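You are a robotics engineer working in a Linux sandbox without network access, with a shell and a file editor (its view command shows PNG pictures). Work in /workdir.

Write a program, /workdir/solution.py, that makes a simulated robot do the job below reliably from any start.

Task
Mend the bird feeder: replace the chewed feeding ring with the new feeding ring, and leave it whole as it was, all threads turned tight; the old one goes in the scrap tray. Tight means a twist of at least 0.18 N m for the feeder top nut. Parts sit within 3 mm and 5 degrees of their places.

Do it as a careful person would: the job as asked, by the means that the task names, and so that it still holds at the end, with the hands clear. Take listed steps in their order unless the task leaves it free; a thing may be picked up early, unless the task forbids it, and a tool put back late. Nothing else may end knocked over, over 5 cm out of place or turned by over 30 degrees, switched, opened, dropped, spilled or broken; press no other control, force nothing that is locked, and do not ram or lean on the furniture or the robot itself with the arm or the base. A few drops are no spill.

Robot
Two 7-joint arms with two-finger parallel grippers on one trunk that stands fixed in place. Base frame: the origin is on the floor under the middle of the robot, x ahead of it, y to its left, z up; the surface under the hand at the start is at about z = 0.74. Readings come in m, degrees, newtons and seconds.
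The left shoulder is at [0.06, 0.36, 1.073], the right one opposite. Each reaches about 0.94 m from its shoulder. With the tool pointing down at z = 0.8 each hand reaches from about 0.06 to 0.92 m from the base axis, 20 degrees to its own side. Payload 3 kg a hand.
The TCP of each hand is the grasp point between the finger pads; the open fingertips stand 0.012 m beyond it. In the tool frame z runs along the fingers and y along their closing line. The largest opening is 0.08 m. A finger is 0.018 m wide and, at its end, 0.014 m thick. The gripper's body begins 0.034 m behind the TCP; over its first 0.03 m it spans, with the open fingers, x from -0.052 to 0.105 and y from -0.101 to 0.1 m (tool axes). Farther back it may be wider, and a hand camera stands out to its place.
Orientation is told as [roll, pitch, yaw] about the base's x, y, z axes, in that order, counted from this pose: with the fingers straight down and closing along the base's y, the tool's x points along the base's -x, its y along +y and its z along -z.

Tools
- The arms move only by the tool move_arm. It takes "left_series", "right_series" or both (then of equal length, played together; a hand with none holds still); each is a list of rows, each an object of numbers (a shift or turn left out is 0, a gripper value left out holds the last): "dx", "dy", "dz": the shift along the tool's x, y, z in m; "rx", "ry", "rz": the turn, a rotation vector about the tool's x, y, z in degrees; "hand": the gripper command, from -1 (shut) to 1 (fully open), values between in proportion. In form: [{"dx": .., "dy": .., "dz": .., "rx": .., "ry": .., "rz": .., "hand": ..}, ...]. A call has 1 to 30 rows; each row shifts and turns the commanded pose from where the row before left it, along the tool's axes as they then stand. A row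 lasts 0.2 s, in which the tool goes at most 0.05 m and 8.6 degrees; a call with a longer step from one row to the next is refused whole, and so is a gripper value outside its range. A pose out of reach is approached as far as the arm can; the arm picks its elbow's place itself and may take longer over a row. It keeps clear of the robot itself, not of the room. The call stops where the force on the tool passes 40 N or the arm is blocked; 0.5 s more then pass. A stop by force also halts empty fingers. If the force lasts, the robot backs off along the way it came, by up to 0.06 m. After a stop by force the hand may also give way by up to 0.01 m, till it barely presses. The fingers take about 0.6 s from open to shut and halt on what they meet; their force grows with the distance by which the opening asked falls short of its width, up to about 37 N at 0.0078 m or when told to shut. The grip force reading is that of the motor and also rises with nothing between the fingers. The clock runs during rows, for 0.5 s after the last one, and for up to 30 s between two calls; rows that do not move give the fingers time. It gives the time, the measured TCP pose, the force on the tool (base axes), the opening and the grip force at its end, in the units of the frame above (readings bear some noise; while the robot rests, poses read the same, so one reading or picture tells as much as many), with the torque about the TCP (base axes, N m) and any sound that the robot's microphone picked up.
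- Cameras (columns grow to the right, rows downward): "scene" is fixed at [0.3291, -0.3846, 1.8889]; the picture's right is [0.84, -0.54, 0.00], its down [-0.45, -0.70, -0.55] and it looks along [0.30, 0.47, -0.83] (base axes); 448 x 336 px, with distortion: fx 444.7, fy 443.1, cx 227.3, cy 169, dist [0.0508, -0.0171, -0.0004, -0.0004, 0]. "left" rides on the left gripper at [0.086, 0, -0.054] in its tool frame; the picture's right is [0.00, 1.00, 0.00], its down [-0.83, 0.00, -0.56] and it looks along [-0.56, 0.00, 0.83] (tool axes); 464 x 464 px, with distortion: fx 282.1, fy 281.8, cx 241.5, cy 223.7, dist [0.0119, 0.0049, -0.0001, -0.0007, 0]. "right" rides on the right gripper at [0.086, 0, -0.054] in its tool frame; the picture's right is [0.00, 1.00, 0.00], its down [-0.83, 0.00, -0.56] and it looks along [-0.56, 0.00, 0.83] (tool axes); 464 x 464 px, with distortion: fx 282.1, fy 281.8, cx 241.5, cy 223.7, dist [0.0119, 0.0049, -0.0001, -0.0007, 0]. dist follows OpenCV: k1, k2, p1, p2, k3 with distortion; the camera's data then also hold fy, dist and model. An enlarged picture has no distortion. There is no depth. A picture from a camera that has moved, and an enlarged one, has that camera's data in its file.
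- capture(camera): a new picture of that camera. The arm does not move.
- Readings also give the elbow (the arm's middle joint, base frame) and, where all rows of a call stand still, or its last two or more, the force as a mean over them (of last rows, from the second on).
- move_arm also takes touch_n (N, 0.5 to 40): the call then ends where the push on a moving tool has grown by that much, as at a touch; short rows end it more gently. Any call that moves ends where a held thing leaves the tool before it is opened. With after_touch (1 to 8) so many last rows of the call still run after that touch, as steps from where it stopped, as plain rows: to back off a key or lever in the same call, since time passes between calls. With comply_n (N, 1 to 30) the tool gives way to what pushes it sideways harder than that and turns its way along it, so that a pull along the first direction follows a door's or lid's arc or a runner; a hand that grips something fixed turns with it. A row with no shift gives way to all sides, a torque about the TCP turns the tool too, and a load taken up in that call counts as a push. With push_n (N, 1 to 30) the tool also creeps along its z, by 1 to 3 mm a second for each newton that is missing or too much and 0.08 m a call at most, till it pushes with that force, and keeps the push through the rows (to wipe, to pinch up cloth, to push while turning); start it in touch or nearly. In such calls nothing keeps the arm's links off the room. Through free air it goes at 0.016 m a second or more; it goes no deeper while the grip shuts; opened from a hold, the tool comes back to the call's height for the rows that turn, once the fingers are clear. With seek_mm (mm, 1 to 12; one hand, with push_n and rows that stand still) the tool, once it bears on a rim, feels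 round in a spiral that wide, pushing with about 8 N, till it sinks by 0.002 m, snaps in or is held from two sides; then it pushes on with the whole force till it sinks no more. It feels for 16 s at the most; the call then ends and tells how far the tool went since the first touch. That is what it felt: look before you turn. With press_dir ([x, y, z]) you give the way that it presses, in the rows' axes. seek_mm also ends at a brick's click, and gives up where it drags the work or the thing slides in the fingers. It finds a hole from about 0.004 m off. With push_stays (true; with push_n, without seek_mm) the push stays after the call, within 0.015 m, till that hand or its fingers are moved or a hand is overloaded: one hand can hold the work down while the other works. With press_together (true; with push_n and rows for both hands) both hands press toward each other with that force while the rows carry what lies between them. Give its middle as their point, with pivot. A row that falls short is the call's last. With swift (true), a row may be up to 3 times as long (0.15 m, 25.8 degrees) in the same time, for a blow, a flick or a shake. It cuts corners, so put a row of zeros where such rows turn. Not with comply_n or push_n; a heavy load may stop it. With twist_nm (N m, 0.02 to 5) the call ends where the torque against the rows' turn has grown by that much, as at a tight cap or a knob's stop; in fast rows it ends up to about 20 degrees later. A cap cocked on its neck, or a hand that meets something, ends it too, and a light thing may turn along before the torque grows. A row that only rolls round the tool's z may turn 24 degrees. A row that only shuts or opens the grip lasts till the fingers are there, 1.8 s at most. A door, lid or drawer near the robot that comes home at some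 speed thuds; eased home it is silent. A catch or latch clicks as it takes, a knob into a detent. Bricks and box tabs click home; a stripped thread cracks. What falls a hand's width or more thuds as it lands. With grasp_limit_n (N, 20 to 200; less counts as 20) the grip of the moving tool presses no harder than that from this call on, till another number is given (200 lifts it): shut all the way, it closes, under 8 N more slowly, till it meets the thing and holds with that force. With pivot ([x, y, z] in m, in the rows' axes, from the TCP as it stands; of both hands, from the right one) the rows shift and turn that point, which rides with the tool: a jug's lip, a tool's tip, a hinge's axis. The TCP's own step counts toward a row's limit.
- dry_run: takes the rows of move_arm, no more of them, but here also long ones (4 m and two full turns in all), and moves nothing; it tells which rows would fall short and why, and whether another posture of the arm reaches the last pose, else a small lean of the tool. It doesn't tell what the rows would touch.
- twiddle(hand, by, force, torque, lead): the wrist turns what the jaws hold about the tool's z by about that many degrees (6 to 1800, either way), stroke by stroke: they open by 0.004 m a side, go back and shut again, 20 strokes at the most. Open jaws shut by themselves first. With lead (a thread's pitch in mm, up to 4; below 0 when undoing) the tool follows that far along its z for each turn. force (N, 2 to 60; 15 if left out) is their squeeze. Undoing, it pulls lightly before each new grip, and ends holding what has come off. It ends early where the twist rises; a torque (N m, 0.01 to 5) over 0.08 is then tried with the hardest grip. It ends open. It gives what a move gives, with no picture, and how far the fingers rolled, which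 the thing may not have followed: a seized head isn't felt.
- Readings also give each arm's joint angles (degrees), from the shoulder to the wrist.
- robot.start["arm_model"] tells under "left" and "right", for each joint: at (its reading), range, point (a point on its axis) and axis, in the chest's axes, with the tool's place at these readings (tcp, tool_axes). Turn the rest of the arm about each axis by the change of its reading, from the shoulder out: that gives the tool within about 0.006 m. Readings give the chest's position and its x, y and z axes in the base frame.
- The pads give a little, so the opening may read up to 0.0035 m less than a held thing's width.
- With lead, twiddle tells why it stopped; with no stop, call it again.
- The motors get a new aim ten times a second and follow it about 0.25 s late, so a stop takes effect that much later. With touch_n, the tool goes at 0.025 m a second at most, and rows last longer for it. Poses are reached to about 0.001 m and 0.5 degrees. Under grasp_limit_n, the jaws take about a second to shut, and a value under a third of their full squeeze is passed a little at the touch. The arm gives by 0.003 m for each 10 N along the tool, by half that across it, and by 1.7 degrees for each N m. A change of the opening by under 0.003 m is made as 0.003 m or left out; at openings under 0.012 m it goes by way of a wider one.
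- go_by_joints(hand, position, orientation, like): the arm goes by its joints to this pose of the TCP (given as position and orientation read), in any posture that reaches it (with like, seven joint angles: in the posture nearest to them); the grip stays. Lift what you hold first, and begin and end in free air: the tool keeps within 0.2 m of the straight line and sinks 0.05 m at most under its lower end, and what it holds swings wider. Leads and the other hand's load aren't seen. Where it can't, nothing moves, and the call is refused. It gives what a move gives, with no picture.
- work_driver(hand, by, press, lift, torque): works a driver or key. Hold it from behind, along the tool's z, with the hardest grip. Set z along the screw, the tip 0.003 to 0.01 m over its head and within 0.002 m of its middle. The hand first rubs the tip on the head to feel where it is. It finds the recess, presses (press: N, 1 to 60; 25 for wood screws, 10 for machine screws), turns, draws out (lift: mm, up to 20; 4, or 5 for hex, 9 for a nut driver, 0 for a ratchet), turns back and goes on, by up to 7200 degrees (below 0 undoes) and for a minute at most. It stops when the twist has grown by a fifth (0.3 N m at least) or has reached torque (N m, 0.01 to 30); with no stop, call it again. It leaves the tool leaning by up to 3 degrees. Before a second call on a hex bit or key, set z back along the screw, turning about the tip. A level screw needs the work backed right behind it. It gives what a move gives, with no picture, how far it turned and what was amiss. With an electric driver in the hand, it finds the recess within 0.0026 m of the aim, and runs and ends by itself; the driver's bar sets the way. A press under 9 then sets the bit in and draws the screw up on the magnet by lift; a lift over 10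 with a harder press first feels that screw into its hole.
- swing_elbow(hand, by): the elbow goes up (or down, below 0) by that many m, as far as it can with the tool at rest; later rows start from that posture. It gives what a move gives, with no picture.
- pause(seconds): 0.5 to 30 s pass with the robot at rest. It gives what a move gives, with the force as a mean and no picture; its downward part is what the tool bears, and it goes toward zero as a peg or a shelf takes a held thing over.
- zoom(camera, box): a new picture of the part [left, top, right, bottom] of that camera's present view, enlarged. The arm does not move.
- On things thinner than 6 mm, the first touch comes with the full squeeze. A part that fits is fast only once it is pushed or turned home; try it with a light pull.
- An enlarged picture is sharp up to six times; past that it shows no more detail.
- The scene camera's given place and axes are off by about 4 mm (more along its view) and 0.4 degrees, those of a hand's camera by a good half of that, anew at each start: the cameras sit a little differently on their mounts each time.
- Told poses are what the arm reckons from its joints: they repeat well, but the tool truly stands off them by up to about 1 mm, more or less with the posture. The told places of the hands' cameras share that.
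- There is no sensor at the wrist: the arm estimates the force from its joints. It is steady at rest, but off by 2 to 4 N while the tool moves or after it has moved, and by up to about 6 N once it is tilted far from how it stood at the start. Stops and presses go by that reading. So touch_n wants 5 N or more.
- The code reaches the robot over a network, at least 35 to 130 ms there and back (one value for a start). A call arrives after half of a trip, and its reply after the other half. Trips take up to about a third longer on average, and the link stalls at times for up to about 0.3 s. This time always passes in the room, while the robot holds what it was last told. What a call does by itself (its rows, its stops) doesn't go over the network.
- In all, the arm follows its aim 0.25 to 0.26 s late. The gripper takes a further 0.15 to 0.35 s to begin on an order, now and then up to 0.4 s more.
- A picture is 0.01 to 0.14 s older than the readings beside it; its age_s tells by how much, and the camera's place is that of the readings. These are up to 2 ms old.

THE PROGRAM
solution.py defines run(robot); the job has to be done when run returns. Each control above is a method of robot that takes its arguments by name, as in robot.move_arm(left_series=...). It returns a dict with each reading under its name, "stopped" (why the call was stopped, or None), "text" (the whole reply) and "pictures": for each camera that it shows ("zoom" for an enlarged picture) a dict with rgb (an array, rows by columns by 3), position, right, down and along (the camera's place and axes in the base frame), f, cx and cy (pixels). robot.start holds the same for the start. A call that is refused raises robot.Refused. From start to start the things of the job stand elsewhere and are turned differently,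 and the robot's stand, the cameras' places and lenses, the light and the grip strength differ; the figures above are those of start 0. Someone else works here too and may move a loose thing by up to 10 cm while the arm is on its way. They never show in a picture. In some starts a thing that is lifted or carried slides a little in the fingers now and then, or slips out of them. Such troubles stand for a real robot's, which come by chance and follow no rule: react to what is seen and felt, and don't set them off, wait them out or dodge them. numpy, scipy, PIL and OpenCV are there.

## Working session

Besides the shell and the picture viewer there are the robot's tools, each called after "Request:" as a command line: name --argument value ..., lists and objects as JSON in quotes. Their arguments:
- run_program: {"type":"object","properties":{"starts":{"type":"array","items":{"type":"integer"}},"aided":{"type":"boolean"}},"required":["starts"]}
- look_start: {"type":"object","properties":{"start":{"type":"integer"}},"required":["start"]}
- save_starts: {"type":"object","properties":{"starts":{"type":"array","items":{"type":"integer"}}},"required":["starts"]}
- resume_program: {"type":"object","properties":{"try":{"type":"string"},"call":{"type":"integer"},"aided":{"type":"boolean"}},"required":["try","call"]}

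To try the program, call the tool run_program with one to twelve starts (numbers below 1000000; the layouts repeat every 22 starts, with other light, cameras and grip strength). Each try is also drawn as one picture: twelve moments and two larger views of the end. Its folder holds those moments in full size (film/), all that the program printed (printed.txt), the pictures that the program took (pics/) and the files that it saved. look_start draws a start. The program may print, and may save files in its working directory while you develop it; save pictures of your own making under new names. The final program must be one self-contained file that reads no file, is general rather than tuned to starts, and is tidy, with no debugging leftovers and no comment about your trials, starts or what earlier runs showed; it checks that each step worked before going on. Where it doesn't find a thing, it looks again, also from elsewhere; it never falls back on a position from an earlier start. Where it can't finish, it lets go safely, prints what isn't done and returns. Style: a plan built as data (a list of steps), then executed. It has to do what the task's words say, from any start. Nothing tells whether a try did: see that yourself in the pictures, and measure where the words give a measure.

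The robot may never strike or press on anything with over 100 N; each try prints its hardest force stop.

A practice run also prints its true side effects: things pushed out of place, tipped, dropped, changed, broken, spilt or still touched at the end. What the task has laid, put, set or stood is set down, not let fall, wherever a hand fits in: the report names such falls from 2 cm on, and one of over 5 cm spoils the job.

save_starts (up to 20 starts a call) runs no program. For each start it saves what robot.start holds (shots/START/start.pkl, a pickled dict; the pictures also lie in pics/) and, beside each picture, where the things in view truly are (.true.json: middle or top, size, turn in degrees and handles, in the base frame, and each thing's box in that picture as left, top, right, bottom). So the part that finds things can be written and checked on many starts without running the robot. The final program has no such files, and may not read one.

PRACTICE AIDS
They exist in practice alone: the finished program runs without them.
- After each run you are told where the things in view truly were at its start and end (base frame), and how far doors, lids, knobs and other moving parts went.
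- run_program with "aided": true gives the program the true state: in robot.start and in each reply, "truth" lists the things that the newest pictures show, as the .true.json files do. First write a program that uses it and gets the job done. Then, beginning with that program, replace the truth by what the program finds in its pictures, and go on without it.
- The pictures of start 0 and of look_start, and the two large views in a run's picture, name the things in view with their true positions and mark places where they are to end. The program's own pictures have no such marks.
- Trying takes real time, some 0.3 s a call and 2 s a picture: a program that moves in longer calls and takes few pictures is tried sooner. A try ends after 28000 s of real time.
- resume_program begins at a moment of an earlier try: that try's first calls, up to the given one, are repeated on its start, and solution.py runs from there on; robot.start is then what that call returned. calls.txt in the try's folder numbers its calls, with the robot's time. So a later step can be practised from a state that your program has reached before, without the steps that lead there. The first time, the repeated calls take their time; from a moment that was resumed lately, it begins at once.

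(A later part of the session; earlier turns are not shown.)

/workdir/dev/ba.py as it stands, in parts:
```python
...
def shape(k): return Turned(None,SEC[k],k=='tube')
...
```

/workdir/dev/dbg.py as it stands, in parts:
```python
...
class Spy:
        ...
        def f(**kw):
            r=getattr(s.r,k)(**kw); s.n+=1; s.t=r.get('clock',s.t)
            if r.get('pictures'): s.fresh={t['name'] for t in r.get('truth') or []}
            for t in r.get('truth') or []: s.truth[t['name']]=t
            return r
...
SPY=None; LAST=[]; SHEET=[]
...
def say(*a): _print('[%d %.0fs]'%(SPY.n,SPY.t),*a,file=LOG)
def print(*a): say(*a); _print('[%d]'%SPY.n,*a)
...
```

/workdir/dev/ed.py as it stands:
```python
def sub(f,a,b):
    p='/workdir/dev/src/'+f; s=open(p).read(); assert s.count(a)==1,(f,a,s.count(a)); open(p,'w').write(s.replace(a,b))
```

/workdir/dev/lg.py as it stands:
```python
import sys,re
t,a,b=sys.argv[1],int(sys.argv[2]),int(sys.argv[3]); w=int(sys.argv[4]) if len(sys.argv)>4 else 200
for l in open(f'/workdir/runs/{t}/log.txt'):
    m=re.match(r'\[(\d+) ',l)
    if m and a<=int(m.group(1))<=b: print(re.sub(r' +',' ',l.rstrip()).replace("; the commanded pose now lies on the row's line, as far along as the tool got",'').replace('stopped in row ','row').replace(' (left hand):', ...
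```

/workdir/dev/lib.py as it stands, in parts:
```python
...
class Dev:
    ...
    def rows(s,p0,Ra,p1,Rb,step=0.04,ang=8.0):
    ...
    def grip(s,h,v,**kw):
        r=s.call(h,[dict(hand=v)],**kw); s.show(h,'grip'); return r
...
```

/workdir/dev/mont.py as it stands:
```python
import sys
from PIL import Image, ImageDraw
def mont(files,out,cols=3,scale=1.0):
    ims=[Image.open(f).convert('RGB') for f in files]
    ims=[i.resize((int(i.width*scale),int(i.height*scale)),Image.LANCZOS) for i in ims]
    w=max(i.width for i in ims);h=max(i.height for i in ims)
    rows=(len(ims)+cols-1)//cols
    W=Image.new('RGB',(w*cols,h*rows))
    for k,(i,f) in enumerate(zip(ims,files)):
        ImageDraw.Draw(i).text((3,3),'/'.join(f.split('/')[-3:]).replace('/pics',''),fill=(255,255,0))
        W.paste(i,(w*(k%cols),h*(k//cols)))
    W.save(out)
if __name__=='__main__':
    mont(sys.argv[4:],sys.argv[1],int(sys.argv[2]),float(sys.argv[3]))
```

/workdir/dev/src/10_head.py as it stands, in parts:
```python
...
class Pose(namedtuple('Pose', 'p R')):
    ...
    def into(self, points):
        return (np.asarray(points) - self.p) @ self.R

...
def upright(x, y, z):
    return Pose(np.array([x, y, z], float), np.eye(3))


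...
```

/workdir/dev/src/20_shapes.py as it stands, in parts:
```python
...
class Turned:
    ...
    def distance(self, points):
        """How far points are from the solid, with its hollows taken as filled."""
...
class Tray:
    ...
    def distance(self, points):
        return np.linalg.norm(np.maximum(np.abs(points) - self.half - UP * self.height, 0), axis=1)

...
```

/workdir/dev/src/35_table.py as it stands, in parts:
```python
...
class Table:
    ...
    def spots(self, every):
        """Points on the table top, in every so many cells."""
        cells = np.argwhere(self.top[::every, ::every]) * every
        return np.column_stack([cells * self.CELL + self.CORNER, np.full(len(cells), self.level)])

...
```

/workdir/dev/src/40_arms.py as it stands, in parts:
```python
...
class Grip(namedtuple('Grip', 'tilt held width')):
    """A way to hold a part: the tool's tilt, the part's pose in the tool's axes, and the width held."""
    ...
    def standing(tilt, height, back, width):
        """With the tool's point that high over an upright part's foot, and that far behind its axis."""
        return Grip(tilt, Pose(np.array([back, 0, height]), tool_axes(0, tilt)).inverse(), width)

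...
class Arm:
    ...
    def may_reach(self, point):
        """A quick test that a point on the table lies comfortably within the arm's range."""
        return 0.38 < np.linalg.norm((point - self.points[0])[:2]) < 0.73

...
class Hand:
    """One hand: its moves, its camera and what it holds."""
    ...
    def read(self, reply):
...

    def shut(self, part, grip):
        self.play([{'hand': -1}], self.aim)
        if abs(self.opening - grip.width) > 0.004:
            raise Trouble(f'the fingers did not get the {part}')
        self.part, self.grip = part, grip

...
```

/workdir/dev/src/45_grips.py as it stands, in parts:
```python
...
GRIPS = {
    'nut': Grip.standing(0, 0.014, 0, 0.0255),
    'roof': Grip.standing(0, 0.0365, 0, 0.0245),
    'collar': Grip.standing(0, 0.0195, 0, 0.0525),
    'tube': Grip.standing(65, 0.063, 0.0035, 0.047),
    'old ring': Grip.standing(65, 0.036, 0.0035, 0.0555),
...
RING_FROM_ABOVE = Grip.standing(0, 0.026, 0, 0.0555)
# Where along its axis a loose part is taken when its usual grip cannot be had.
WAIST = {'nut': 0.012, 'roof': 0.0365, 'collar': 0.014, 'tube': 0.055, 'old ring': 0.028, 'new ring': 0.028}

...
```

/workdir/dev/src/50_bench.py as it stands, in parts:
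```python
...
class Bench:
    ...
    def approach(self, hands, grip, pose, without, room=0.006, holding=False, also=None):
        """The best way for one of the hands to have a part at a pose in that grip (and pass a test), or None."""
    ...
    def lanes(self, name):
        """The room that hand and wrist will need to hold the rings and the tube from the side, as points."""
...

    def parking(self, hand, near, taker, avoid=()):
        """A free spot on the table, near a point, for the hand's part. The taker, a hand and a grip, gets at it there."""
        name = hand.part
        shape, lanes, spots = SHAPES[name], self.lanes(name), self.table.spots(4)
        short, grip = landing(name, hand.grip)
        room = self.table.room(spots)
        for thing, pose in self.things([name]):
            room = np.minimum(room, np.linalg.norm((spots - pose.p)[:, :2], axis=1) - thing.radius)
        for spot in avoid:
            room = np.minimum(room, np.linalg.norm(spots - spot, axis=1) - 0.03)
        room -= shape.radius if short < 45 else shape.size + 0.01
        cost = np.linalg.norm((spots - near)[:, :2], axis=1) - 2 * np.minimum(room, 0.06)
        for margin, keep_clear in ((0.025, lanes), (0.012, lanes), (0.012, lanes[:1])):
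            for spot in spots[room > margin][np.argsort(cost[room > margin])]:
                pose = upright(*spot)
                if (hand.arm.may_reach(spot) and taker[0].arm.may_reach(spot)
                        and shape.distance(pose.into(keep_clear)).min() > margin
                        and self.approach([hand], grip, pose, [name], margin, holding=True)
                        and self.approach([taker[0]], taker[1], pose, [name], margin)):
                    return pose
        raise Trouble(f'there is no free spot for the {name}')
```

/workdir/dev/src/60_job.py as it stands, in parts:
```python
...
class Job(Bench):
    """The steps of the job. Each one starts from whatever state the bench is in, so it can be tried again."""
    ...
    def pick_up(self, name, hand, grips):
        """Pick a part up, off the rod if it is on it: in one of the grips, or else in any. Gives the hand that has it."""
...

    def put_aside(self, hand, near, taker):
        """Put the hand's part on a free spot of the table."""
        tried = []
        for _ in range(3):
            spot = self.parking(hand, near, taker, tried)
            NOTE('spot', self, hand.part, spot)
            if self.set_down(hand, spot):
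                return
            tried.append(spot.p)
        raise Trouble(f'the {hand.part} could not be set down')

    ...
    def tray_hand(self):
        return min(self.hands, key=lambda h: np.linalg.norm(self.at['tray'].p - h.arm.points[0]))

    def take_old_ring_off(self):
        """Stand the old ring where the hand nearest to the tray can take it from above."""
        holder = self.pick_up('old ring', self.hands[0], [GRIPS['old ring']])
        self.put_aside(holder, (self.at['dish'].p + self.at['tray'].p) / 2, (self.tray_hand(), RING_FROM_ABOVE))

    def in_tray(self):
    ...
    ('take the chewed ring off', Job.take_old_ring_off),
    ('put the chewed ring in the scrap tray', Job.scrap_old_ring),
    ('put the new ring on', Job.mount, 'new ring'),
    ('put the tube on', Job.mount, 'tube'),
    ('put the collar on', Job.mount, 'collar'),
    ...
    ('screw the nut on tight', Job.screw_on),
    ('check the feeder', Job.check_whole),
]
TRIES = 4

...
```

```bash
cd /workdir/dev && echo == 38; python lg.py 035_start38 180 275 200 | grep -v " mv "; python lg.py 035_start38 350 368 235; echo == 34; python lg.py 035_start34 0 200 200 | grep -E "spot|STEP|found|way"
```

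```text
== 38
[180 312s] held old ring off [ 0.5 0.6 -0.2] tilt 0.2 0.66/0.58 err [0.8 0.4 0.6] tilt 0 yaw -129.0
[182 315s] seen tray [ 0.7492 -0.1289 0.7395] lean 0.3 0.93/0.80 err [-0.8 1.1 -0.5] tilt 0 yaw -90.0
[184 316s] held old ring off [-0.2 -0.4 0.1] tilt 0.1 0.64/0.62 err [ 0.2 -0.2 0.8] tilt 0 yaw -129.0
[186 320s] lowered old ring -1.1
[190 324s] seen old ring [ 0.75 -0.1283 0.745 ] lean 0.3 0.79/0.73 err [ 0.9 -0.3 1. ] tilt 0 yaw -129.0
[191 328s] STEP put the new ring on cpu 33
[191 328s] way new ring left tilt 65 yaw 110 lean 0 lands 0
[193 333s] seen new ring [0.794 0.3981 0.741 ] lean 0.3 0.88/0.63 err [-0. 0.2 1. ] tilt 0 yaw -99.0
[198 340s] held new ring off [-0.1 0.2 0.7] tilt 0.4 0.79/0.63 err [-0.5 1. 1.5] tilt 0 yaw -99.0
[199 344s] Trouble: the new ring slipped out of the fingers.
[202 347s] sighted new ring ('0.90', array([0.7707, 0.2334, 0.7744]), 'lean 180', 'err [-0.3 -0.5 -1.6] tilt 180 yaw 141.0')
[211 369s] exam new ring left cam [1.2 2. 4.2] [0.771 0.2344 0.777 ] axis [ 0.0061 -0.0079 -1. ] lean 179.4 [('179', [0.79, 0.81, 0.85, 0.91]), ('1', [0.45, 0.48, 0.5, 0.54])] err [0.2 0.2 1. ] tilt 1
[211 369s] way new ring left tilt 65 yaw 100 lean 179 lands 90
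[213 376s] seen new ring [0.7706 0.2344 0.7763] lean 179.6 0.87/0.62 err [-0.3 0.3 0.3] tilt 180 yaw 141.0
[218 383s] held new ring off [-0.6 0.4 -0.2] tilt 0.8 0.87/0.39 err [0.4 0.6 0.5] tilt 180 yaw 141.0
[218 383s] spot new ring [0.78 0.25 0.742]
[220 390s] held new ring off [0.3 0.7 0.7] tilt 0.5 0.85/0.33 0.60/0.57 err [1.7 0.7 1.1] tilt 91 yaw 74.0
[222 394s] lowered new ring -0.5
[226 398s] seen new ring [0.7617 0.2568 0.7692] lean 89.1 0.91/0.85 err [1.1 0.2 1.4] tilt 89 yaw 76.0
[226 398s] way new ring left tilt 0 yaw -195 lean 89 lands 25
[228 405s] seen new ring [0.7605 0.2569 0.769 ] lean 88.8 0.76/0.85 err [-0.1 0.4 1.4] tilt 89 yaw 76.0
[233 411s] held new ring off [ 0.4 0.5 -0.4] tilt 0.4 0.79/0.71 err [-0.2 -0.2 1.6] tilt 89 yaw 77.0
[233 411s] spot new ring [0.78 0.25 0.742]
[235 418s] held new ring off [-0.3 0.8 -0.3] tilt 0.1 0.76/0.81 err [1.2 0.8 1.3] tilt 90 yaw -90.0
[237 422s] lowered new ring -0.4
[241 426s] seen new ring [0.7982 0.247 0.7694] lean 89.2 0.81/0.90 err [1.2 0.8 1.6] tilt 89 yaw -89.0
[241 426s] way new ring left tilt -25 yaw 1 lean 89 lands 0
[243 428s] seen new ring [0.7982 0.2472 0.7691] lean 88.8 0.81/0.84 err [1.2 1.1 1.5] tilt 89 yaw -89.0
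[248 435s] held new ring off [0.5 0.8 0.5] tilt 0.4 0.80/0.53 err [0.4 0.6 1.7] tilt 89 yaw -89.0
[248 435s] spot new ring [0.76 0.25 0.742]
[249 439s] Trouble: the new ring slipped out of the fingers.
[252 442s] sighted new ring ('0.84', array([0.7425, 0.2202, 0.7409]), 'lean 0', 'err [ 0.5 -0.7 0.9] tilt 0 yaw 38.0')
[260 459s] exam new ring left cam [1.2 2. 4.2] [0.7419 0.2205 0.7413] axis [-0.0001 0.0058 1. ] lean 0.3 [('0', [0.85, 0.85, 0.87, 0.93]), ('178', [0.52, 0.54, 0.58, 0.76])] err [-0.1 -0.4 1.3] tilt 0
[260 459s] way new ring left tilt 65 yaw 90 lean 0 lands 0
[262 467s] seen new ring [0.7416 0.2205 0.7412] lean 0.3 0.86/0.62 err [-0.4 -0.4 1.2] tilt 0 yaw 38.0
[267 474s] held new ring off [1.1 0.5 0.1] tilt 0.7 0.78/0.59 err [0.2 0.6 1.4] tilt 0 yaw 38.0
[269 477s] held new ring off [ 0.1 -0.3 0.1] tilt 0.1 0.71/0.93 err [-0.7 0.5 1.6] tilt 0 yaw 58.0
[270 477s] seen tip [0.7379 0.0729 0.9022] lean 0.0 0.78/1.00 err [-0.1 -0.1 2.6] tilt 0 yaw -99.0
[353 604s] mv l [0.7391 0.072 0.8951] yaw 30 d [-0.2 0.1 0. ] F [-0.5 0.3 0.3] T [0.04 0.03 0.12] w 0.025 {'touch_n': 9}
[354 606s] mv l [0.7394 0.072 0.8848] yaw 30 d [0.1 0.1 7.6] F [-0.6 0.6 1.5] T [-0.07 -0.15 0.16] w 0.025 {'touch_n': 7} row9 TOUCH
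[354 606s] lowered roof -1.4
[358 611s] seen roof [0.7386 0.0723 0.8478] lean 0.5 0.86/1.00 err [0.6 0.5 1.8] tilt 0 yaw -68.0
[358 611s] seated roof [-0.3 -0.4 -1.2] 0.0
[358 611s] STEP screw the nut on tight cpu 60
[358 611s] way nut left tilt 0 yaw 0 lean 0 lands 0
[360 614s] seen nut [0.5806 0.0701 0.7413] lean 0.1 0.52/1.00 err [0.6 1.1 1.3] tilt 0 yaw 5.0
[362 618s] mv l [0.5797 0.0698 0.7554] yaw 0 d [-1.2 -1. -0. ] F [-1.3 0.3 -0.3] T [-0.01 -0.02 0.07] w 0.08 {'touch_n': 9}
[363 619s] mv l [0.5797 0.0699 0.7554] yaw 0 d [-1.2 -0.9 -0. ] F [-1.1 -0.7 0.4] T [ 0.17 -0.1 0. ] w 0.0269 row1 the force on the tool passed its limit at 40 N (the readings are from after the stop);
[363 619s] Trouble: the left arm was stopped: row1 the force on the tool passed its limit at 40 N (the readings are from after the stop); the commanded pose is now the measured one.
[365 622s] way nut left tilt 0 yaw 0 lean 0 lands 0
[367 624s] seen nut [0.5803 0.0707 0.7415] lean 0.1 0.52/1.00 err [0.4 0.7 1.5] tilt 0 yaw 5.0
== 34
[0 0s] STEP find the things cpu 0
[22 25s] found dish [ 0.724 -0.0432 0.7386] lean 0.0 (9, np.float64(4.31)) err [ 1. 0.8 -1.8] tilt 0 yaw -114.0
[22 25s] found new ring [0.7763 0.2787 0.739 ] lean 1.1 (6, np.float64(3.35)) err [ 2.6 3.5 -1. ] tilt 0 yaw -87.0
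[22 25s] found tray [ 0.749 -0.2783 0.7399] lean 1.4 (4, np.float64(2.47)) err [-0.7 1.6 -0.1] tilt 0 yaw -90.0 (stale)
[22 25s] STEP check the camera on the feeder cpu 17
[30 55s] STEP unscrew the nut cpu 19
[81 158s] STEP put the nut aside cpu 21
[81 158s] spot nut [ 0.56 -0.05 0.7404]
[89 172s] STEP take the roof off cpu 21
[89 172s] way roof left tilt 0 yaw 0 lean 0 lands 0
[99 185s] spot roof [0.6 0.13 0.7404]
[107 198s] STEP take the collar off cpu 23
[107 198s] way collar left tilt 0 yaw 0 lean 0 lands 0
[117 211s] spot collar [ 0.58 -0.15 0.7404]
[125 223s] STEP get the new ring ready cpu 24
[125 223s] STEP take the tube off cpu 24
[125 223s] way tube left tilt 65 yaw 110 lean 0 lands 0
[135 241s] spot tube [0.52 0.01 0.7404]
[143 254s] STEP take the chewed ring off cpu 26
[143 254s] way old ring left tilt 65 yaw 110 lean 0 lands 0
[153 269s] Trouble: there is no free spot for the old ring.
[153 269s] Trouble: there is no free spot for the old ring.
[153 269s] Trouble: there is no free spot for the old ring.
[153 269s] Trouble: there is no free spot for the old ring.
[153 269s] spot old ring [0.6 0.29 0.7404]
```

```bash
cd /workdir/dev && grep -l "passed its limit" ../runs/*/log.txt | tr '\n' ' '; cat > /tmp/e.py <<'EOF'
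import sys; sys.path.insert(0,'/workdir/dev')
from ed import sub
sub('40_arms.py', '''    def shut(self, part, grip):
        self.play([{'hand': -1}], self.aim)
''', '''    def shut(self, part, grip):
        """Close the fingers gently on a part, then grip it firmly."""
        self.play([{'hand': grip.width / 0.04 - 1}, {'hand': -1}], self.aim)
''')
sub('45_grips.py', "'roof': Grip.standing(0, 0.0365, 0, 0.0245)", "'roof': Grip.standing(0, 0.0385, 0, 0.0245)")
sub('45_grips.py', "'roof': 0.0365,", "'roof': 0.0385,")
sub('50_bench.py', '''    def parking(self, hand, near, taker, avoid=()):
        """A free spot on the table, near a point, for the hand's part. The taker, a hand and a grip, gets at it there."""
''', '''    def parking(self, hand, near, takers, avoid=()):
        """A free spot near a point for the hand's part, where one of the takers (hand, grip) can have it later."""
''')
sub('50_bench.py', '''        for margin, keep_clear in ((0.025, lanes), (0.012, lanes), (0.012, lanes[:1])):
            for spot in spots[room > margin][np.argsort(cost[room > margin])]:
                pose = upright(*spot)
                if (hand.arm.may_reach(spot) and taker[0].arm.may_reach(spot)
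                        and shape.distance(pose.into(keep_clear)).min() > margin
                        and self.approach([hand], grip, pose, [name], margin, holding=True)
                        and self.approach([taker[0]], taker[1], pose, [name], margin)):
                    return pose
''', '''        demands = [(0.025, lanes), (0.012, lanes), (0.012, lanes[:1])]
        for (margin, keep_clear), (taker, next_grip) in itertools.product(demands, takers):
            for spot in spots[room > margin][np.argsort(cost[room > margin])]:
                pose = upright(*spot)
                if (hand.arm.may_reach(spot) and taker.arm.may_reach(spot)
                        and shape.distance(pose.into(keep_clear)).min() > margin
                        and self.approach([hand], grip, pose, [name], margin, holding=True)
                        and self.approach([taker], next_grip, pose, [name], margin)):
                    return pose
''')
sub('60_job.py', "def put_aside(self, hand, near, taker):", "def put_aside(self, hand, near, *takers):")
sub('60_job.py', "self.parking(hand, near, taker, tried)", "self.parking(hand, near, takers, tried)")
sub('60_job.py', '''        """Stand the old ring where the hand nearest to the tray can take it from above."""
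        holder = self.pick_up('old ring', self.hands[0], [GRIPS['old ring']])
        self.put_aside(holder, (self.at['dish'].p + self.at['tray'].p) / 2, (self.tray_hand(), RING_FROM_ABOVE))
''', '''        """Stand the old ring on the table, if possible within reach of the hand nearest to the tray."""
        holder = self.pick_up('old ring', self.hands[0], [GRIPS['old ring']])
        takers = [(hand, RING_FROM_ABOVE) for hand in (self.tray_hand(), holder)]
        self.put_aside(holder, (self.at['dish'].p + self.at['tray'].p) / 2, *takers)
''')
sub('60_job.py', '''    ('put the chewed ring in the scrap tray', Job.scrap_old_ring),
''', '')
sub('60_job.py', '''    ('check the feeder', Job.check_whole),
''', '''    ('put the chewed ring in the scrap tray', Job.scrap_old_ring),
    ('check the feeder', Job.check_whole),
''')
sub('60_job.py', "TRIES = 4", "TRIES = 5")
EOF
python /tmp/e.py; cat > x5.py <<'EOF'
# forced slips: now and then the fingers open while a part is carried
import random
_play=Hand.play; RNG=None; DROPS=[]
def play(h,rows,end,**o):
    global RNG
    if RNG is None: RNG=random.Random(int(h.robot.start['left_position'][0]*1e4)+int(h.robot.start['pictures']['left']['f']*100))
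    if h.part and not o and len(rows)>=4 and 'dx' in rows[0] and len(DROPS)<4 and h.part not in DROPS and RNG.random()<0.16:
        k=RNG.randrange(0,len(rows)-1); rows=[dict(r) for r in rows]
        DROPS.append(h.part); say('FORCED DROP',h.part,k,len(rows))
        if k: SPY.move_arm(**{h.name+'_series':rows[:k]})
        r=SPY.move_arm(**{h.name+'_series':[{'hand':min(1,(h.opening+0.008)/0.04-1)},{},{'hand':-1}]})
        h.read(r); h.aim=h.stance
        return _play(h,[{}],h.aim)
    return _play(h,rows,end,**o)
Hand.play=play
EOF
./build.sh dev x5.py
```

```text
../runs/021_start8/log.txt ../runs/022_start21/log.txt ../runs/028_start5/log.txt ../runs/035_start23/log.txt ../runs/035_start28/log.txt ../runs/035_start38/log.txt 
```

Request:
run_program --starts '[34,44,45,46,47,50,51,54,57,62]' --aided true

```text
start 34: the program ran to its end; ended at 201 s after 100 calls; force stops 0; side effects: none; picture: runs/036_start34/film.png
truly, at the start (base frame, m): bird feeder dish middle [0.723, -0.044, 0.821], turned -114.0 degrees; new feeding ring middle [0.774, 0.275, 0.758], turned -87.0 degrees; seed tube middle [0.723, -0.044, 0.816], turned -114.0 degrees; feeder roof middle [0.723, -0.044, 0.868], turned -114.0 degrees; feeder top nut middle [0.723, -0.044, 0.902], turned -114.0 degrees; chewed feeding ring middle [0.723, -0.044, 0.766], turned -114.0 degrees; feeder scrap top [0.75, -0.28, 0.744], turned -90.0 degrees
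truly, at the end (base frame, m): bird feeder dish middle [0.723, -0.043, 0.821], turned -112.0 degrees; new feeding ring middle [0.774, 0.275, 0.758], turned -87.0 degrees; seed tube middle [0.724, -0.043, 0.816], turned -113.0 degrees; feeder roof middle [0.724, -0.043, 0.868], turned -115.0 degrees; feeder top nut middle [0.578, -0.033, 0.752], turned -17.0 degrees; chewed feeding ring middle [0.724, -0.043, 0.766], turned -113.0 degrees; feeder scrap top [0.75, -0.28, 0.744], turned -90.0 degrees
[88] Trouble: the nut slipped out of the fingers.
[99] Trouble: no hand can get at the nut.
[99] Trouble: no hand can get at the nut.
[99] Trouble: no hand can get at the nut.
[99] Trouble: no hand can get at the nut.
[100] Not done: put the nut aside; take the roof off; take the collar off; get the new ring ready; take the tube off; take the chewed ring off; put the new ring on; put the tube on; put the collar on; put the roof on; screw the nut on tight; put the chewed ring in the scrap tray; check the feeder.

start 44: the program ran to its end; ended at 1079 s after 690 calls; force stops 0; side effects: none; picture: runs/036_start44/film.png
truly, at the start (base frame, m): bird feeder dish middle [0.716, 0.303, 0.821], turned -157.0 degrees; new feeding ring middle [0.847, 0.286, 0.758], turned -97.0 degrees; seed tube middle [0.716, 0.303, 0.816], turned -157.0 degrees; feeder roof middle [0.716, 0.303, 0.868], turned -157.0 degrees; feeder top nut middle [0.716, 0.303, 0.902], turned -157.0 degrees; chewed feeding ring middle [0.716, 0.303, 0.766], turned -157.0 degrees; feeder scrap top [0.691, 0.009, 0.744], turned 15.0 degrees; scrap tray middle [0.691, 0.009, 0.755], turned 15.0 degrees
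truly, at the end (base frame, m): bird feeder dish middle [0.716, 0.304, 0.821], turned -157.0 degrees; new feeding ring middle [0.716, 0.304, 0.766], turned -113.0 degrees; seed tube middle [0.716, 0.304, 0.816], turned -156.0 degrees; tube collar middle [0.716, 0.303, 0.865], turned 77.0 degrees; feeder roof middle [0.58, 0.47, 0.762], turned -157.0 degrees; feeder top nut middle [0.562, 0.309, 0.752], turned 159.0 degrees; chewed feeding ring middle [0.541, 0.009, 0.758], turned -167.0 degrees; feeder scrap top [0.691, 0.009, 0.744], turned 15.0 degrees
[235] Trouble: the collar slipped out of the fingers.
[351] Trouble: the roof slipped out of the fingers.
[451] Trouble: the roof does not go onto the rod.
[525] Trouble: the roof does not go onto the rod.
[606] Trouble: the roof does not go onto the rod.
[681] Trouble: the roof does not go onto the rod.
[690] Not done: put the roof on; screw the nut on tight; put the chewed ring in the scrap tray; check the feeder.

start 45: the program ran to its end; ended at 466 s after 260 calls; force stops 0; side effects: none; picture: runs/036_start45/film.png
truly, at the start (base frame, m): bird feeder dish middle [0.718, 0.135, 0.821], turned -45.0 degrees; new feeding ring middle [0.607, 0.166, 0.758], turned -62.0 degrees; seed tube middle [0.718, 0.135, 0.816], turned -45.0 degrees; feeder roof middle [0.718, 0.135, 0.868], turned -45.0 degrees; feeder top nut middle [0.718, 0.135, 0.902], turned -45.0 degrees; chewed feeding ring middle [0.718, 0.135, 0.766], turned -45.0 degrees; feeder scrap top [0.7, -0.23, 0.744], turned -90.0 degrees; scrap tray middle [0.7, -0.23, 0.755], turned -90.0 degrees
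truly, at the end (base frame, m): bird feeder dish middle [0.719, 0.134, 0.821], turned -45.0 degrees; new feeding ring middle [0.719, 0.135, 0.766], turned -91.0 degrees; tube collar middle [0.719, 0.135, 0.859], turned -46.0 degrees; feeder roof middle [0.86, 0.217, 0.765], turned -91.0 degrees; feeder top nut middle [0.58, 0.07, 0.752], turned 99.0 degrees; chewed feeding ring middle [0.54, -0.11, 0.758], turned -95.0 degrees
[248] Trouble: the roof slipped out of the fingers.
[259] Trouble: no hand can get at the roof.
[259] Trouble: no hand can get at the roof.
[259] Trouble: no hand can get at the roof.
[259] Trouble: no hand can get at the roof.
[260] Not done: put the roof on; screw the nut on tight; put the chewed ring in the scrap tray; check the feeder.

start 46: the program ran to its end; ended at 401 s after 224 calls; force stops 0; side effects: feeder ring old was dropped, not set down; picture: runs/036_start46/film.png
truly, at the start (base frame, m): bird feeder dish middle [0.579, 0.235, 0.821], turned -134.0 degrees; new feeding ring middle [0.594, 0.347, 0.758], turned -106.0 degrees; seed tube middle [0.579, 0.235, 0.816], turned -134.0 degrees; feeder roof middle [0.579, 0.235, 0.868], turned -134.0 degrees; feeder top nut middle [0.579, 0.235, 0.902], turned -134.0 degrees; chewed feeding ring middle [0.579, 0.235, 0.766], turned -134.0 degrees; feeder scrap top [0.65, -0.08, 0.744], turned -90.0 degrees; scrap tray middle [0.65, -0.08, 0.755], turned -90.0 degrees
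truly, at the end (base frame, m): bird feeder dish middle [0.578, 0.233, 0.821], turned -134.0 degrees; new feeding ring middle [0.594, 0.347, 0.758], turned -106.0 degrees; seed tube middle [0.421, 0.189, 0.78], turned -134.0 degrees; tube collar middle [0.499, 0.443, 0.766], turned 20.0 degrees; feeder roof middle [0.481, 0.069, 0.762], turned -134.0 degrees; feeder top nut middle [0.441, 0.309, 0.752], turned 8.0 degrees; chewed feeding ring middle [0.577, 0.233, 0.766], turned -135.0 degrees; feeder scrap top [0.65, -0.08, 0.744], turned -90.0 degrees; rack end middle [0.454, -0.8, 0.8], turned -90.0 degrees; rack end middle [0.506, -0.8, 0.8], turned -90.0 degrees
[107] Trouble: the roof slipped out of the fingers.
[146] Trouble: the collar slipped out of the fingers.
[211] Trouble: the old ring slipped out of the fingers.
[223] Trouble: no hand can get at the old ring.
[223] Trouble: no hand can get at the old ring.
[223] Trouble: no hand can get at the old ring.
[223] Trouble: no hand can get at the old ring.
[224] Not done: take the chewed ring off; put the new ring on; put the tube on; put the collar on; put the roof on; screw the nut on tight; put the chewed ring in the scrap tray; check the feeder.

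start 47: the program ran to its end; ended at 798 s after 452 calls; force stops 0; side effects: none; picture: runs/036_start47/film.png
truly, at the start (base frame, m): bird feeder dish middle [0.605, 0.082, 0.821], turned -135.0 degrees; new feeding ring middle [0.796, 0.336, 0.758], turned -100.0 degrees; seed tube middle [0.605, 0.082, 0.816], turned -135.0 degrees; feeder roof middle [0.605, 0.082, 0.868], turned -135.0 degrees; feeder top nut middle [0.605, 0.082, 0.902], turned -135.0 degrees; chewed feeding ring middle [0.605, 0.082, 0.766], turned -135.0 degrees; feeder scrap top [0.7, -0.23, 0.744], turned -90.0 degrees; scrap tray middle [0.7, -0.23, 0.755], turned -90.0 degrees
truly, at the end (base frame, m): bird feeder dish middle [0.612, 0.078, 0.821], turned -141.0 degrees; new feeding ring middle [0.612, 0.078, 0.766], turned -103.0 degrees; seed tube middle [0.613, 0.079, 0.816], turned -141.0 degrees; tube collar middle [0.613, 0.078, 0.859], turned -141.0 degrees; feeder roof middle [0.612, 0.078, 0.868], turned -142.0 degrees; feeder top nut middle [0.612, 0.078, 0.902], turned 175.0 degrees; chewed feeding ring middle [0.7, -0.231, 0.762], turned -129.0 degrees
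[137] Trouble: the tube slipped out of the fingers.
[199] Trouble: the new ring slipped out of the fingers.
[270] Trouble: the collar slipped out of the fingers.
[452] The feeder is mended and the chewed ring is in the scrap tray.

start 50: the program ran to its end; ended at 1170 s after 747 calls; force stops 0; side effects: none; picture: runs/036_start50/film.png
truly, at the start (base frame, m): bird feeder dish middle [0.483, -0.02, 0.821], turned -128.0 degrees; new feeding ring middle [0.587, 0.307, 0.758], turned -93.0 degrees; seed tube middle [0.483, -0.02, 0.816], turned -128.0 degrees; feeder roof middle [0.483, -0.02, 0.868], turned -128.0 degrees; feeder top nut middle [0.483, -0.02, 0.902], turned -128.0 degrees; chewed feeding ring middle [0.483, -0.02, 0.766], turned -128.0 degrees; feeder scrap top [0.6, -0.23, 0.744], turned -90.0 degrees; scrap tray middle [0.6, -0.23, 0.755], turned -90.0 degrees
truly, at the end (base frame, m): bird feeder dish middle [0.481, -0.017, 0.821], turned -127.0 degrees; new feeding ring middle [0.481, -0.017, 0.766], turned -93.0 degrees; seed tube middle [0.481, -0.016, 0.816], turned -121.0 degrees; tube collar middle [0.482, -0.017, 0.865], turned 84.0 degrees; feeder roof middle [0.46, 0.209, 0.762], turned -135.0 degrees; feeder top nut middle [0.38, 0.089, 0.752], turned 165.0 degrees; chewed feeding ring middle [0.701, 0.21, 0.758], turned -128.0 degrees; feeder scrap top [0.6, -0.23, 0.744], turned -90.0 degrees; scrap tray middle [0.6, -0.23, 0.755], turned -90.0 degrees
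[99] Trouble: the roof slipped out of the fingers.
[159] Trouble: the tube slipped out of the fingers.
[180] Trouble: the tube slipped out of the fingers.
[287] Trouble: the collar slipped out of the fingers.
[434] Trouble: the roof does not go onto the rod.
[511] Trouble: the roof does not go onto the rod.
[587] Trouble: the roof does not go onto the rod.
[662] Trouble: the roof does not go onto the rod.
[738] Trouble: the roof does not go onto the rod.
[747] Not done: put the roof on; screw the nut on tight; put the chewed ring in the scrap tray; check the feeder.

start 51: the program ran to its end; ended at 776 s after 412 calls; force stops 0; side effects: feeder ring on the floor; picture: runs/036_start51/film.png
truly, at the start (base frame, m): bird feeder dish middle [0.642, 0.253, 0.821], turned -71.0 degrees; new feeding ring middle [0.579, 0.42, 0.758], turned -74.0 degrees; seed tube middle [0.642, 0.253, 0.816], turned -71.0 degrees; feeder roof middle [0.643, 0.253, 0.868], turned -71.0 degrees; feeder top nut middle [0.642, 0.253, 0.902], turned -71.0 degrees; chewed feeding ring middle [0.642, 0.253, 0.766], turned -71.0 degrees; feeder scrap top [0.75, -0.13, 0.744], turned -90.0 degrees; scrap tray middle [0.75, -0.13, 0.755], turned -90.0 degrees
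truly, at the end (base frame, m): bird feeder dish middle [0.641, 0.252, 0.821], turned -71.0 degrees; seed tube middle [0.521, 0.19, 0.78], turned -60.0 degrees; tube collar middle [0.523, 0.307, 0.749], turned -78.0 degrees; feeder roof middle [0.64, 0.05, 0.762], turned -70.0 degrees; feeder top nut middle [0.54, 0.131, 0.752], turned -82.0 degrees; chewed feeding ring middle [0.56, -0.09, 0.758], turned -50.0 degrees; feeder scrap top [0.75, -0.13, 0.744], turned -90.0 degrees
[102] Trouble: the roof slipped out of the fingers.
[176] Trouble: the old ring slipped out of the fingers.
[201] Trouble: the old ring slipped out of the fingers.
[237] Trouble: the new ring slipped out of the fingers.
[280] Trouble: the new ring is nowhere to be seen.
[305] Trouble: the new ring is nowhere to be seen.
[346] Trouble: the new ring is nowhere to be seen.
[411] Trouble: the right arm does not reach.
[412] Not done: put the new ring on; put the tube on; put the collar on; put the roof on; screw the nut on tight; put the chewed ring in the scrap tray; check the feeder.

start 54: the program ran to its end; ended at 654 s after 368 calls; force stops 0; side effects: feeder ring old was dropped, not set down; picture: runs/036_start54/film.png
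truly, at the start (base frame, m): bird feeder dish middle [0.663, 0.045, 0.821], turned -137.0 degrees; new feeding ring middle [0.721, 0.284, 0.758], turned -94.0 degrees; seed tube middle [0.663, 0.045, 0.816], turned -137.0 degrees; feeder roof middle [0.663, 0.045, 0.868], turned -137.0 degrees; feeder top nut middle [0.663, 0.045, 0.902], turned -137.0 degrees; chewed feeding ring middle [0.663, 0.045, 0.766], turned -137.0 degrees; feeder scrap top [0.7, -0.28, 0.744], turned -90.0 degrees; scrap tray middle [0.7, -0.28, 0.755], turned -90.0 degrees
truly, at the end (base frame, m): bird feeder dish middle [0.665, 0.041, 0.821], turned -136.0 degrees; new feeding ring middle [0.664, 0.041, 0.766], turned -99.0 degrees; seed tube middle [0.665, 0.041, 0.816], turned -132.0 degrees; feeder roof middle [0.665, 0.042, 0.868], turned -135.0 degrees; feeder top nut middle [0.763, 0.041, 0.752], turned -110.0 degrees; chewed feeding ring middle [0.608, 0.289, 0.768], turned -145.0 degrees; feeder scrap top [0.7, -0.28, 0.744], turned -90.0 degrees
[102] Trouble: the roof slipped out of the fingers.
[177] Trouble: the old ring slipped out of the fingers.
[290] Trouble: the roof slipped out of the fingers.
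[334] Trouble: the nut slipped out of the fingers.
[367] Trouble: no hand can get at the nut.
[367] Trouble: no hand can get at the nut.
[367] Trouble: no hand can get at the nut.
[367] Trouble: no hand can get at the nut.
[368] Not done: screw the nut on tight; put the chewed ring in the scrap tray; check the feeder.

start 57: the program ran to its end; ended at 465 s after 257 calls; force stops 0; side effects: none; picture: runs/036_start57/film.png
truly, at the start (base frame, m): bird feeder dish middle [0.533, 0.207, 0.821], turned -175.0 degrees; new feeding ring middle [0.671, 0.237, 0.758], turned -116.0 degrees; seed tube middle [0.533, 0.207, 0.816], turned -175.0 degrees; feeder roof middle [0.533, 0.207, 0.868], turned -175.0 degrees; feeder top nut middle [0.533, 0.207, 0.902], turned -175.0 degrees; chewed feeding ring middle [0.533, 0.207, 0.766], turned -175.0 degrees; feeder scrap top [0.6, -0.23, 0.744], turned -90.0 degrees; scrap tray middle [0.6, -0.23, 0.755], turned -90.0 degrees
truly, at the end (base frame, m): bird feeder dish middle [0.536, 0.206, 0.821], turned -172.0 degrees; new feeding ring middle [0.536, 0.207, 0.766], turned -140.0 degrees; seed tube middle [0.46, 0.03, 0.78], turned -156.0 degrees; tube collar middle [0.613, 0.366, 0.766], turned -101.0 degrees; feeder roof middle [0.44, 0.389, 0.762], turned 179.0 degrees; feeder top nut middle [0.4, 0.129, 0.752], turned -39.0 degrees; chewed feeding ring middle [0.62, -0.011, 0.758], turned 169.0 degrees; feeder scrap top [0.6, -0.23, 0.744], turned -90.0 degrees; scrap tray middle [0.6, -0.23, 0.755], turned -90.0 degrees
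[94] Trouble: the nut slipped out of the fingers.
[149] Trouble: the collar slipped out of the fingers.
[244] Trouble: the new ring slipped out of the fingers.
[256] Trouble: no hand can get at the new ring.
[256] Trouble: no hand can get at the new ring.
[256] Trouble: no hand can get at the new ring.
[256] Trouble: no hand can get at the new ring.
[257] Not done: put the new ring on; put the tube on; put the collar on; put the roof on; screw the nut on tight; put the chewed ring in the scrap tray; check the feeder.

start 62: the program ran to its end; ended at 411 s after 234 calls; force stops 0; side effects: none; picture: runs/036_start62/film.png
truly, at the start (base frame, m): bird feeder dish middle [0.684, 0.13, 0.821], turned -159.0 degrees; new feeding ring middle [0.85, 0.2, 0.758], turned -112.0 degrees; seed tube middle [0.684, 0.13, 0.816], turned -159.0 degrees; feeder roof middle [0.684, 0.13, 0.868], turned -159.0 degrees; feeder top nut middle [0.684, 0.13, 0.902], turned -159.0 degrees; chewed feeding ring middle [0.684, 0.13, 0.766], turned -159.0 degrees; feeder scrap top [0.75, -0.18, 0.744], turned -90.0 degrees; scrap tray middle [0.75, -0.18, 0.755], turned -90.0 degrees
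truly, at the end (base frame, m): bird feeder dish middle [0.683, 0.13, 0.821], turned -159.0 degrees; new feeding ring middle [0.683, 0.13, 0.766], turned -121.0 degrees; seed tube middle [0.561, 0.33, 0.78], turned -159.0 degrees; tube collar middle [0.54, 0.11, 0.749], turned -115.0 degrees; feeder roof middle [0.581, -0.05, 0.762], turned -159.0 degrees; feeder top nut middle [0.541, 0.189, 0.752], turned -78.0 degrees; chewed feeding ring middle [0.741, 0.35, 0.758], turned -149.0 degrees; feeder scrap top [0.75, -0.18, 0.744], turned -90.0 degrees
[119] Trouble: the collar slipped out of the fingers.
[158] Trouble: the tube slipped out of the fingers.
[221] Trouble: the new ring slipped out of the fingers.
[233] Trouble: no hand can get at the new ring.
[233] Trouble: no hand can get at the new ring.
[233] Trouble: no hand can get at the new ring.
[233] Trouble: no hand can get at the new ring.
[234] Not done: put the new ring on; put the tube on; put the collar on; put the roof on; screw the nut on tight; put the chewed ring in the scrap tray; check the feeder.
```

```bash
cd /workdir/dev; f(){ echo "== $1"; python lg.py 036_start$1 $2 $3 210 | grep -v " mv " | grep -v "no hand can" | sed 's/array//g' | head -${4:-14}; }; f 34 84 100; f 45 244 260; f 46 205 224; f 54 330 368 20; f 57 238 257; f 62 215 234
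```

```text
== 34
[85 165s] held nut off [ 0.9 0.2 -0.5] tilt 0.2 0.71/0.62 err [-0.3 0.4 1.5] tilt 1 yaw 21.0
[85 165s] STEP put the nut aside cpu 22
[85 165s] spot nut [ 0.56 -0.05 0.7408]
[85 165s] FORCED DROP nut 7 19
[88 170s] Trouble: the nut slipped out of the fingers.
[91 174s] sighted nut ('0.62', ([ 0.5773, -0.0361, 0.7641]), 'lean 180', 'err [-0.7 -3.1 0.1] tilt 157 yaw -17.0')
[99 192s] exam nut left cam [-0.9 0.2 -0.7] [ 0.577 -0.0355 0.7628] axis [ 0.0242 0.293 -0.9558] lean 162.9 [('163', [0.44, 0.57, 0.6, 0.64]), ('3', [0.28, 0.33, 0.39, 0.43])] err [-0.7 1. -0.7] tilt 157 yaw -1
[100 201s] Not done: put the nut aside; take the roof off; take the collar off; get the new ring ready; take the tube off; take the chewed ring off; put the new ring on; put the tube on; put the collar on; put 
== 45
[245 431s] held roof off [ 0.4 -0.6 0.5] tilt 0.3 0.83/0.91 err [ 0.1 -0.7 1.8] tilt 0 yaw -45.0
[245 431s] FORCED DROP roof 13 16
[248 437s] Trouble: the roof slipped out of the fingers.
[251 440s] sighted roof ('0.85', ([0.8512, 0.2242, 0.7825]), 'lean 145', 'err [ 1.1 -0.7 -0.5] tilt 145 yaw -91.0')
[259 458s] exam roof left cam [-0.3 0.6 -0. ] [0.8504 0.2232 0.7838] axis [ 0.4608 -0.3426 -0.8187] lean 145.0 [('145', [0.72, 0.78, 0.79, 0.85])] err [ 0.5 -1.4 0.8] tilt 145 yaw -91.0
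[260 466s] Not done: put the roof on; screw the nut on tight; put the chewed ring in the scrap tray; check the feeder.
== 46
[208 358s] FORCED DROP old ring 12 15
[211 363s] Trouble: the old ring slipped out of the fingers.
[214 366s] sighted old ring ('0.84', ([0.581 , 0.2325, 0.7762]), 'lean 179', 'err [ 4.1 -0.4 -7.8] tilt 0 yaw -135.0')
[223 389s] exam old ring left cam [ 2.6 -2.1 -0. ] [0.5771 0.2337 0.7702] axis [-0.0041 -0.0046 -1. ] lean 179.6 [('180', [0.56, 0.6, 0.65, 0.76]), ('4', [0.41, 0.41, 0.53, 0.53])] err [ 0.1 0.6 -13.8] tilt 0 y
[224 401s] Not done: take the chewed ring off; put the new ring on; put the tube on; put the collar on; put the roof on; screw the nut on tight; put the chewed ring in the scrap tray; check the feeder.
== 54
[331 567s] held nut off [-0.4 0. 0.1] tilt 0.3 0.72/0.81 0.63/0.77 err [-0.1 -0.1 1. ] tilt 0 yaw -71.0
[331 567s] FORCED DROP nut 13 15
[334 573s] Trouble: the nut slipped out of the fingers.
[337 576s] sighted nut ('0.63', ([0.6638, 0.039 , 0.8926]), 'lean 0', 'err [-99.1 -1.9 152.6] tilt 157 yaw -110.0')
[357 620s] sighted nut ('0.59', ([0.7661, 0.0355, 0.7402]), 'lean 0', 'err [ 3.1 -5.4 0.2] tilt 157 yaw -110.0')
[359 625s] sighted nut ('0.59', ([0.7649, 0.0386, 0.7406]), 'lean 0', 'err [ 1.9 -2.4 0.6] tilt 157 yaw -110.0')
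[367 644s] exam nut left cam [-1. -3.2 0.6] [0.7623 0.0364 0.763 ] axis [-0.0265 0.3521 -0.9356] lean 159.3 [('159', [0.0, 0.53, 0.59, 0.61]), ('10', [0.0, 0.2, 0.26, 0.5])] err [-1.1 -0.3 -0.2] tilt 157 yaw -1
[368 654s] Not done: screw the nut on tight; put the chewed ring in the scrap tray; check the feeder.
== 57
[241 426s] FORCED DROP new ring 1 5
[244 429s] Trouble: the new ring slipped out of the fingers.
[247 433s] sighted new ring ('0.88', ([0.5357, 0.2041, 0.7767]), 'lean 179', 'err [-0.5 -2.9 -7.3] tilt 0 yaw -140.0')
[256 453s] exam new ring left cam [ 0.9 -0.6 3.3] [0.5365 0.2044 0.7834] axis [ 0.0136 0.067 -0.9977] lean 176.1 [('176', [0.49, 0.56, 0.68, 0.78]), ('3', [0.34, 0.43, 0.47, 0.64])] err [ 0.7 -1.4 -0.5] tilt 0 
[257 465s] Not done: put the new ring on; put the tube on; put the collar on; put the roof on; screw the nut on tight; put the chewed ring in the scrap tray; check the feeder.
== 62
[218 373s] FORCED DROP new ring 3 5
[221 377s] Trouble: the new ring slipped out of the fingers.
[224 380s] sighted new ring ('0.89', ([0.682 , 0.1272, 0.7766]), 'lean 179', 'err [-1.1 -2.9 -7.4] tilt 0 yaw -121.0')
[233 399s] exam new ring left cam [ 0.7 -0.6 -1.9] [0.6849 0.1279 0.7808] axis [-0.0667 0.0551 -0.9963] lean 175.0 [('175', [0.43, 0.54, 0.59, 0.61]), ('3', [0.3, 0.33, 0.33, 0.6])] err [ 0.7 -1.1 -3.1] tilt 0 
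[234 411s] Not done: put the new ring on; put the tube on; put the collar on; put the roof on; screw the nut on tight; put the chewed ring in the scrap tray; check the feeder.
```

```bash
cd /workdir/dev && f(){ echo "== $1"; python lg.py 036_start$1 $2 $3 210 | grep -v " mv " | grep -v "no hand can" | sed 's/array//g' | head -${4:-14}; }; f 44 232 300 30; f 51 235 412 60 | grep -E "FORCED|Trouble|exam|sighted new ring \(" | head -20; python lg.py 036_start51 400 412 230
```

```text
== 44
[232 384s] FORCED DROP collar 3 6
[235 388s] Trouble: the collar slipped out of the fingers.
[238 391s] sighted collar ('0.92', ([0.7143, 0.3041, 0.8527]), 'lean 1', 'err [-1.7 0.1 2.7] tilt 0 yaw -160.0')
[246 406s] exam collar left cam [-1.2 -0.1 -0.1] [0.7148 0.3042 0.8758] axis [ 0.0088 0.0025 -1. ] lean 179.5 [('0', [0.76, 0.85, 0.9, 0.91]), ('179', [0.75, 0.9, 0.92, 0.94])] err [-1.2 0.2 7.8] tilt 0 yaw -16
[246 406s] way collar left tilt -25 yaw 0 lean 179 lands 90
[248 414s] seen collar [0.7147 0.3048 0.8756] lean 179.9 0.95/0.96 err [-1.3 0.8 7.6] tilt 0 yaw -160.0
[253 422s] held collar off [0.4 0.7 0.2] tilt 0.2 0.83/0.35 err [-1.3 1.3 7.9] tilt 0 yaw -160.0
[253 422s] spot collar [0.64 0.47 0.7418]
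[256 430s] held collar off [ 0.1 -0.1 -0.1] tilt 0.0 0.85/0.57 0.85/0.57 err [-2.8 6.6 1.3] tilt 90 yaw 20.0
[258 434s] lowered collar 0.5
[262 438s] seen collar [0.6431 0.4806 0.7678] lean 89.8 0.89/0.84 err [-2.7 6.2 1.8] tilt 90 yaw 21.0
[262 438s] way collar left tilt 0 yaw 111 lean 90 lands 46
[264 442s] seen collar [0.6429 0.4801 0.7672] lean 89.8 0.92/0.97 err [-2.8 5.7 1.3] tilt 90 yaw 21.0
[269 449s] held collar off [-0.4 0.3 -0.5] tilt 0.3 0.86/0.87 err [-3.6 5.5 1.2] tilt 90 yaw 21.0
[269 449s] spot collar [0.64 0.47 0.7418]
[271 453s] held collar off [0.2 0.7 0.8] tilt 0.1 0.90/0.92 err [4.7 0.9 1.6] tilt 90 yaw -90.0
[273 457s] lowered collar -1.2
[277 461s] seen collar [0.6478 0.47 0.7675] lean 89.9 0.94/0.96 err [4.8 1. 1.5] tilt 90 yaw -90.0
[277 461s] way collar left tilt -25 yaw -0 lean 90 lands 9
[279 464s] seen collar [0.6476 0.4698 0.7673] lean 90.0 0.89/0.92 err [4.6 0.9 1.3] tilt 90 yaw -90.0
[284 470s] held collar off [-0.1 1.1 0.1] tilt 0.9 0.91/0.46 err [5.2 0.5 2.2] tilt 90 yaw -90.0
[284 470s] spot collar [0.64 0.47 0.7418]
[286 477s] held collar off [ 0.2 -0.4 0.4] tilt 0.4 0.82/0.84 err [-1.6 1.5 -4.1] tilt 172 yaw 74.0
[288 481s] lowered collar -0.0
[292 485s] seen collar [0.6405 0.4719 0.7369] lean 0.6 0.93/0.88 err [ -1.5 3.9 -12.1] tilt 171 yaw 74.0 (stale)
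[292 485s] way collar left tilt 0 yaw 0 lean 0 lands 0
[294 490s] seen collar [0.6407 0.4718 0.736 ] lean 0.2 0.95/0.94 err [ -1.3 3.8 -13. ] tilt 171 yaw 74.0 (stale)
[299 496s] held collar off [0.1 1. 0.1] tilt 0.0 0.78/0.80 err [-0.3 0.9 -3.5] tilt 180 yaw 77.0
[237 420s] Trouble: the new ring slipped out of the fingers.
[261 462s] sighted new ring ('0.69', ([ 0.564 , -0.0791, 0.7518]), 'lean 22', 'err [1991.5 1440.1 738.5] tilt 89 yaw 0.0')
[280 503s] Trouble: the new ring is nowhere to be seen.
[305 551s] Trouble: the new ring is nowhere to be seen.
[310 559s] sighted new ring ('0.35', ([0.6368, 0.2433, 0.7506]), 'lean 0', 'err [2067.8 1768.3 738.6] tilt 89 yaw 0.0 (stale)')
[346 631s] Trouble: the new ring is nowhere to be seen.
[369 677s] sighted new ring ('0.66', ([ 0.5604, -0.0858, 0.7416]), 'lean 0', 'err [1991.4 1439.2 729.6] tilt 89 yaw 0.0 (stale)')
[379 695s] exam new ring left cam [ 0.3 2.2 -1.6] [ 0.5593 -0.0906 0.7411] axis [ 0.0008 -0.0012 1. ] lean 0.1 [('0', [0.77, 0.81, 0.82, 0.85]), ('175', [0.44, 0.52, 0.53, 0.59])] err [1990.3 1434.3 729.1] tilt
[382 702s] sighted new ring ('0.74', ([ 0.559 , -0.0902, 0.7766]), 'lean 180', 'err [1990. 1434.9 728.6] tilt 89 yaw 0.0 (stale)')
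[391 724s] exam new ring left cam [ 0.3 2.2 -1.6] [ 0.5594 -0.0907 0.7412] axis [0.002 0.0012 1. ] lean 0.1 [('177', [0.39, 0.42, 0.55, 0.66]), ('0', [0.63, 0.78, 0.8, 0.87])] err [1990.4 1434.3 729.2] tilt 89 
[404 763s] mv l [0.3582 0.459 1.045 ] yaw 0 d [-1.8 -1. 3.5] F [1.5 0.3 0.3] T [-0.02 0.22 -0.06] w 0.0797
[411 773s] mv r [ 0.5592 -0.0961 0.8589] yaw -70 d [ 21.2 51.2 -25.2] F [-0.6 1.4 0.8] T [-0.23 -0.09 -0.09] w 0.0799
[411 773s] Trouble: the right arm does not reach.
[412 776s] Not done: put the new ring on; put the tube on; put the collar on; put the roof on; screw the nut on tight; put the chewed ring in the scrap tray; check the feeder.
```

```bash
cd /workdir/runs && ls 036_start44/*.jpg && python - <<'EOF'
import cv2,glob,numpy as np
fs=sorted(glob.glob('/workdir/runs/036_start44/pics/*_zoom.png'))
print([f.split('/')[-1][:3] for f in fs if 270<int(f.split('/')[-1][:3])<350])
EOF
python ../dev/mont.py ../dev/m.png 4 0.75 $(ls 036_start44/pics/*_zoom.png | awk -F/ '{n=substr($3,1,3)+0; if(n>=296 && n<=345) print}' | head -8) $(ls 036_start34/pics/*_zoom.png | tail -4)
```

```text
036_start44/fits0.jpg
036_start44/fits1.jpg
036_start44/fits2.jpg
036_start44/fits3.jpg
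036_start44/fits4.jpg
036_start44/fits5.jpg
['277', '279', '282', '284', '286', '291', '295', '301', '303', '308', '311', '317', '319', '324', '326', '333', '335', '340', '342', '343']
```

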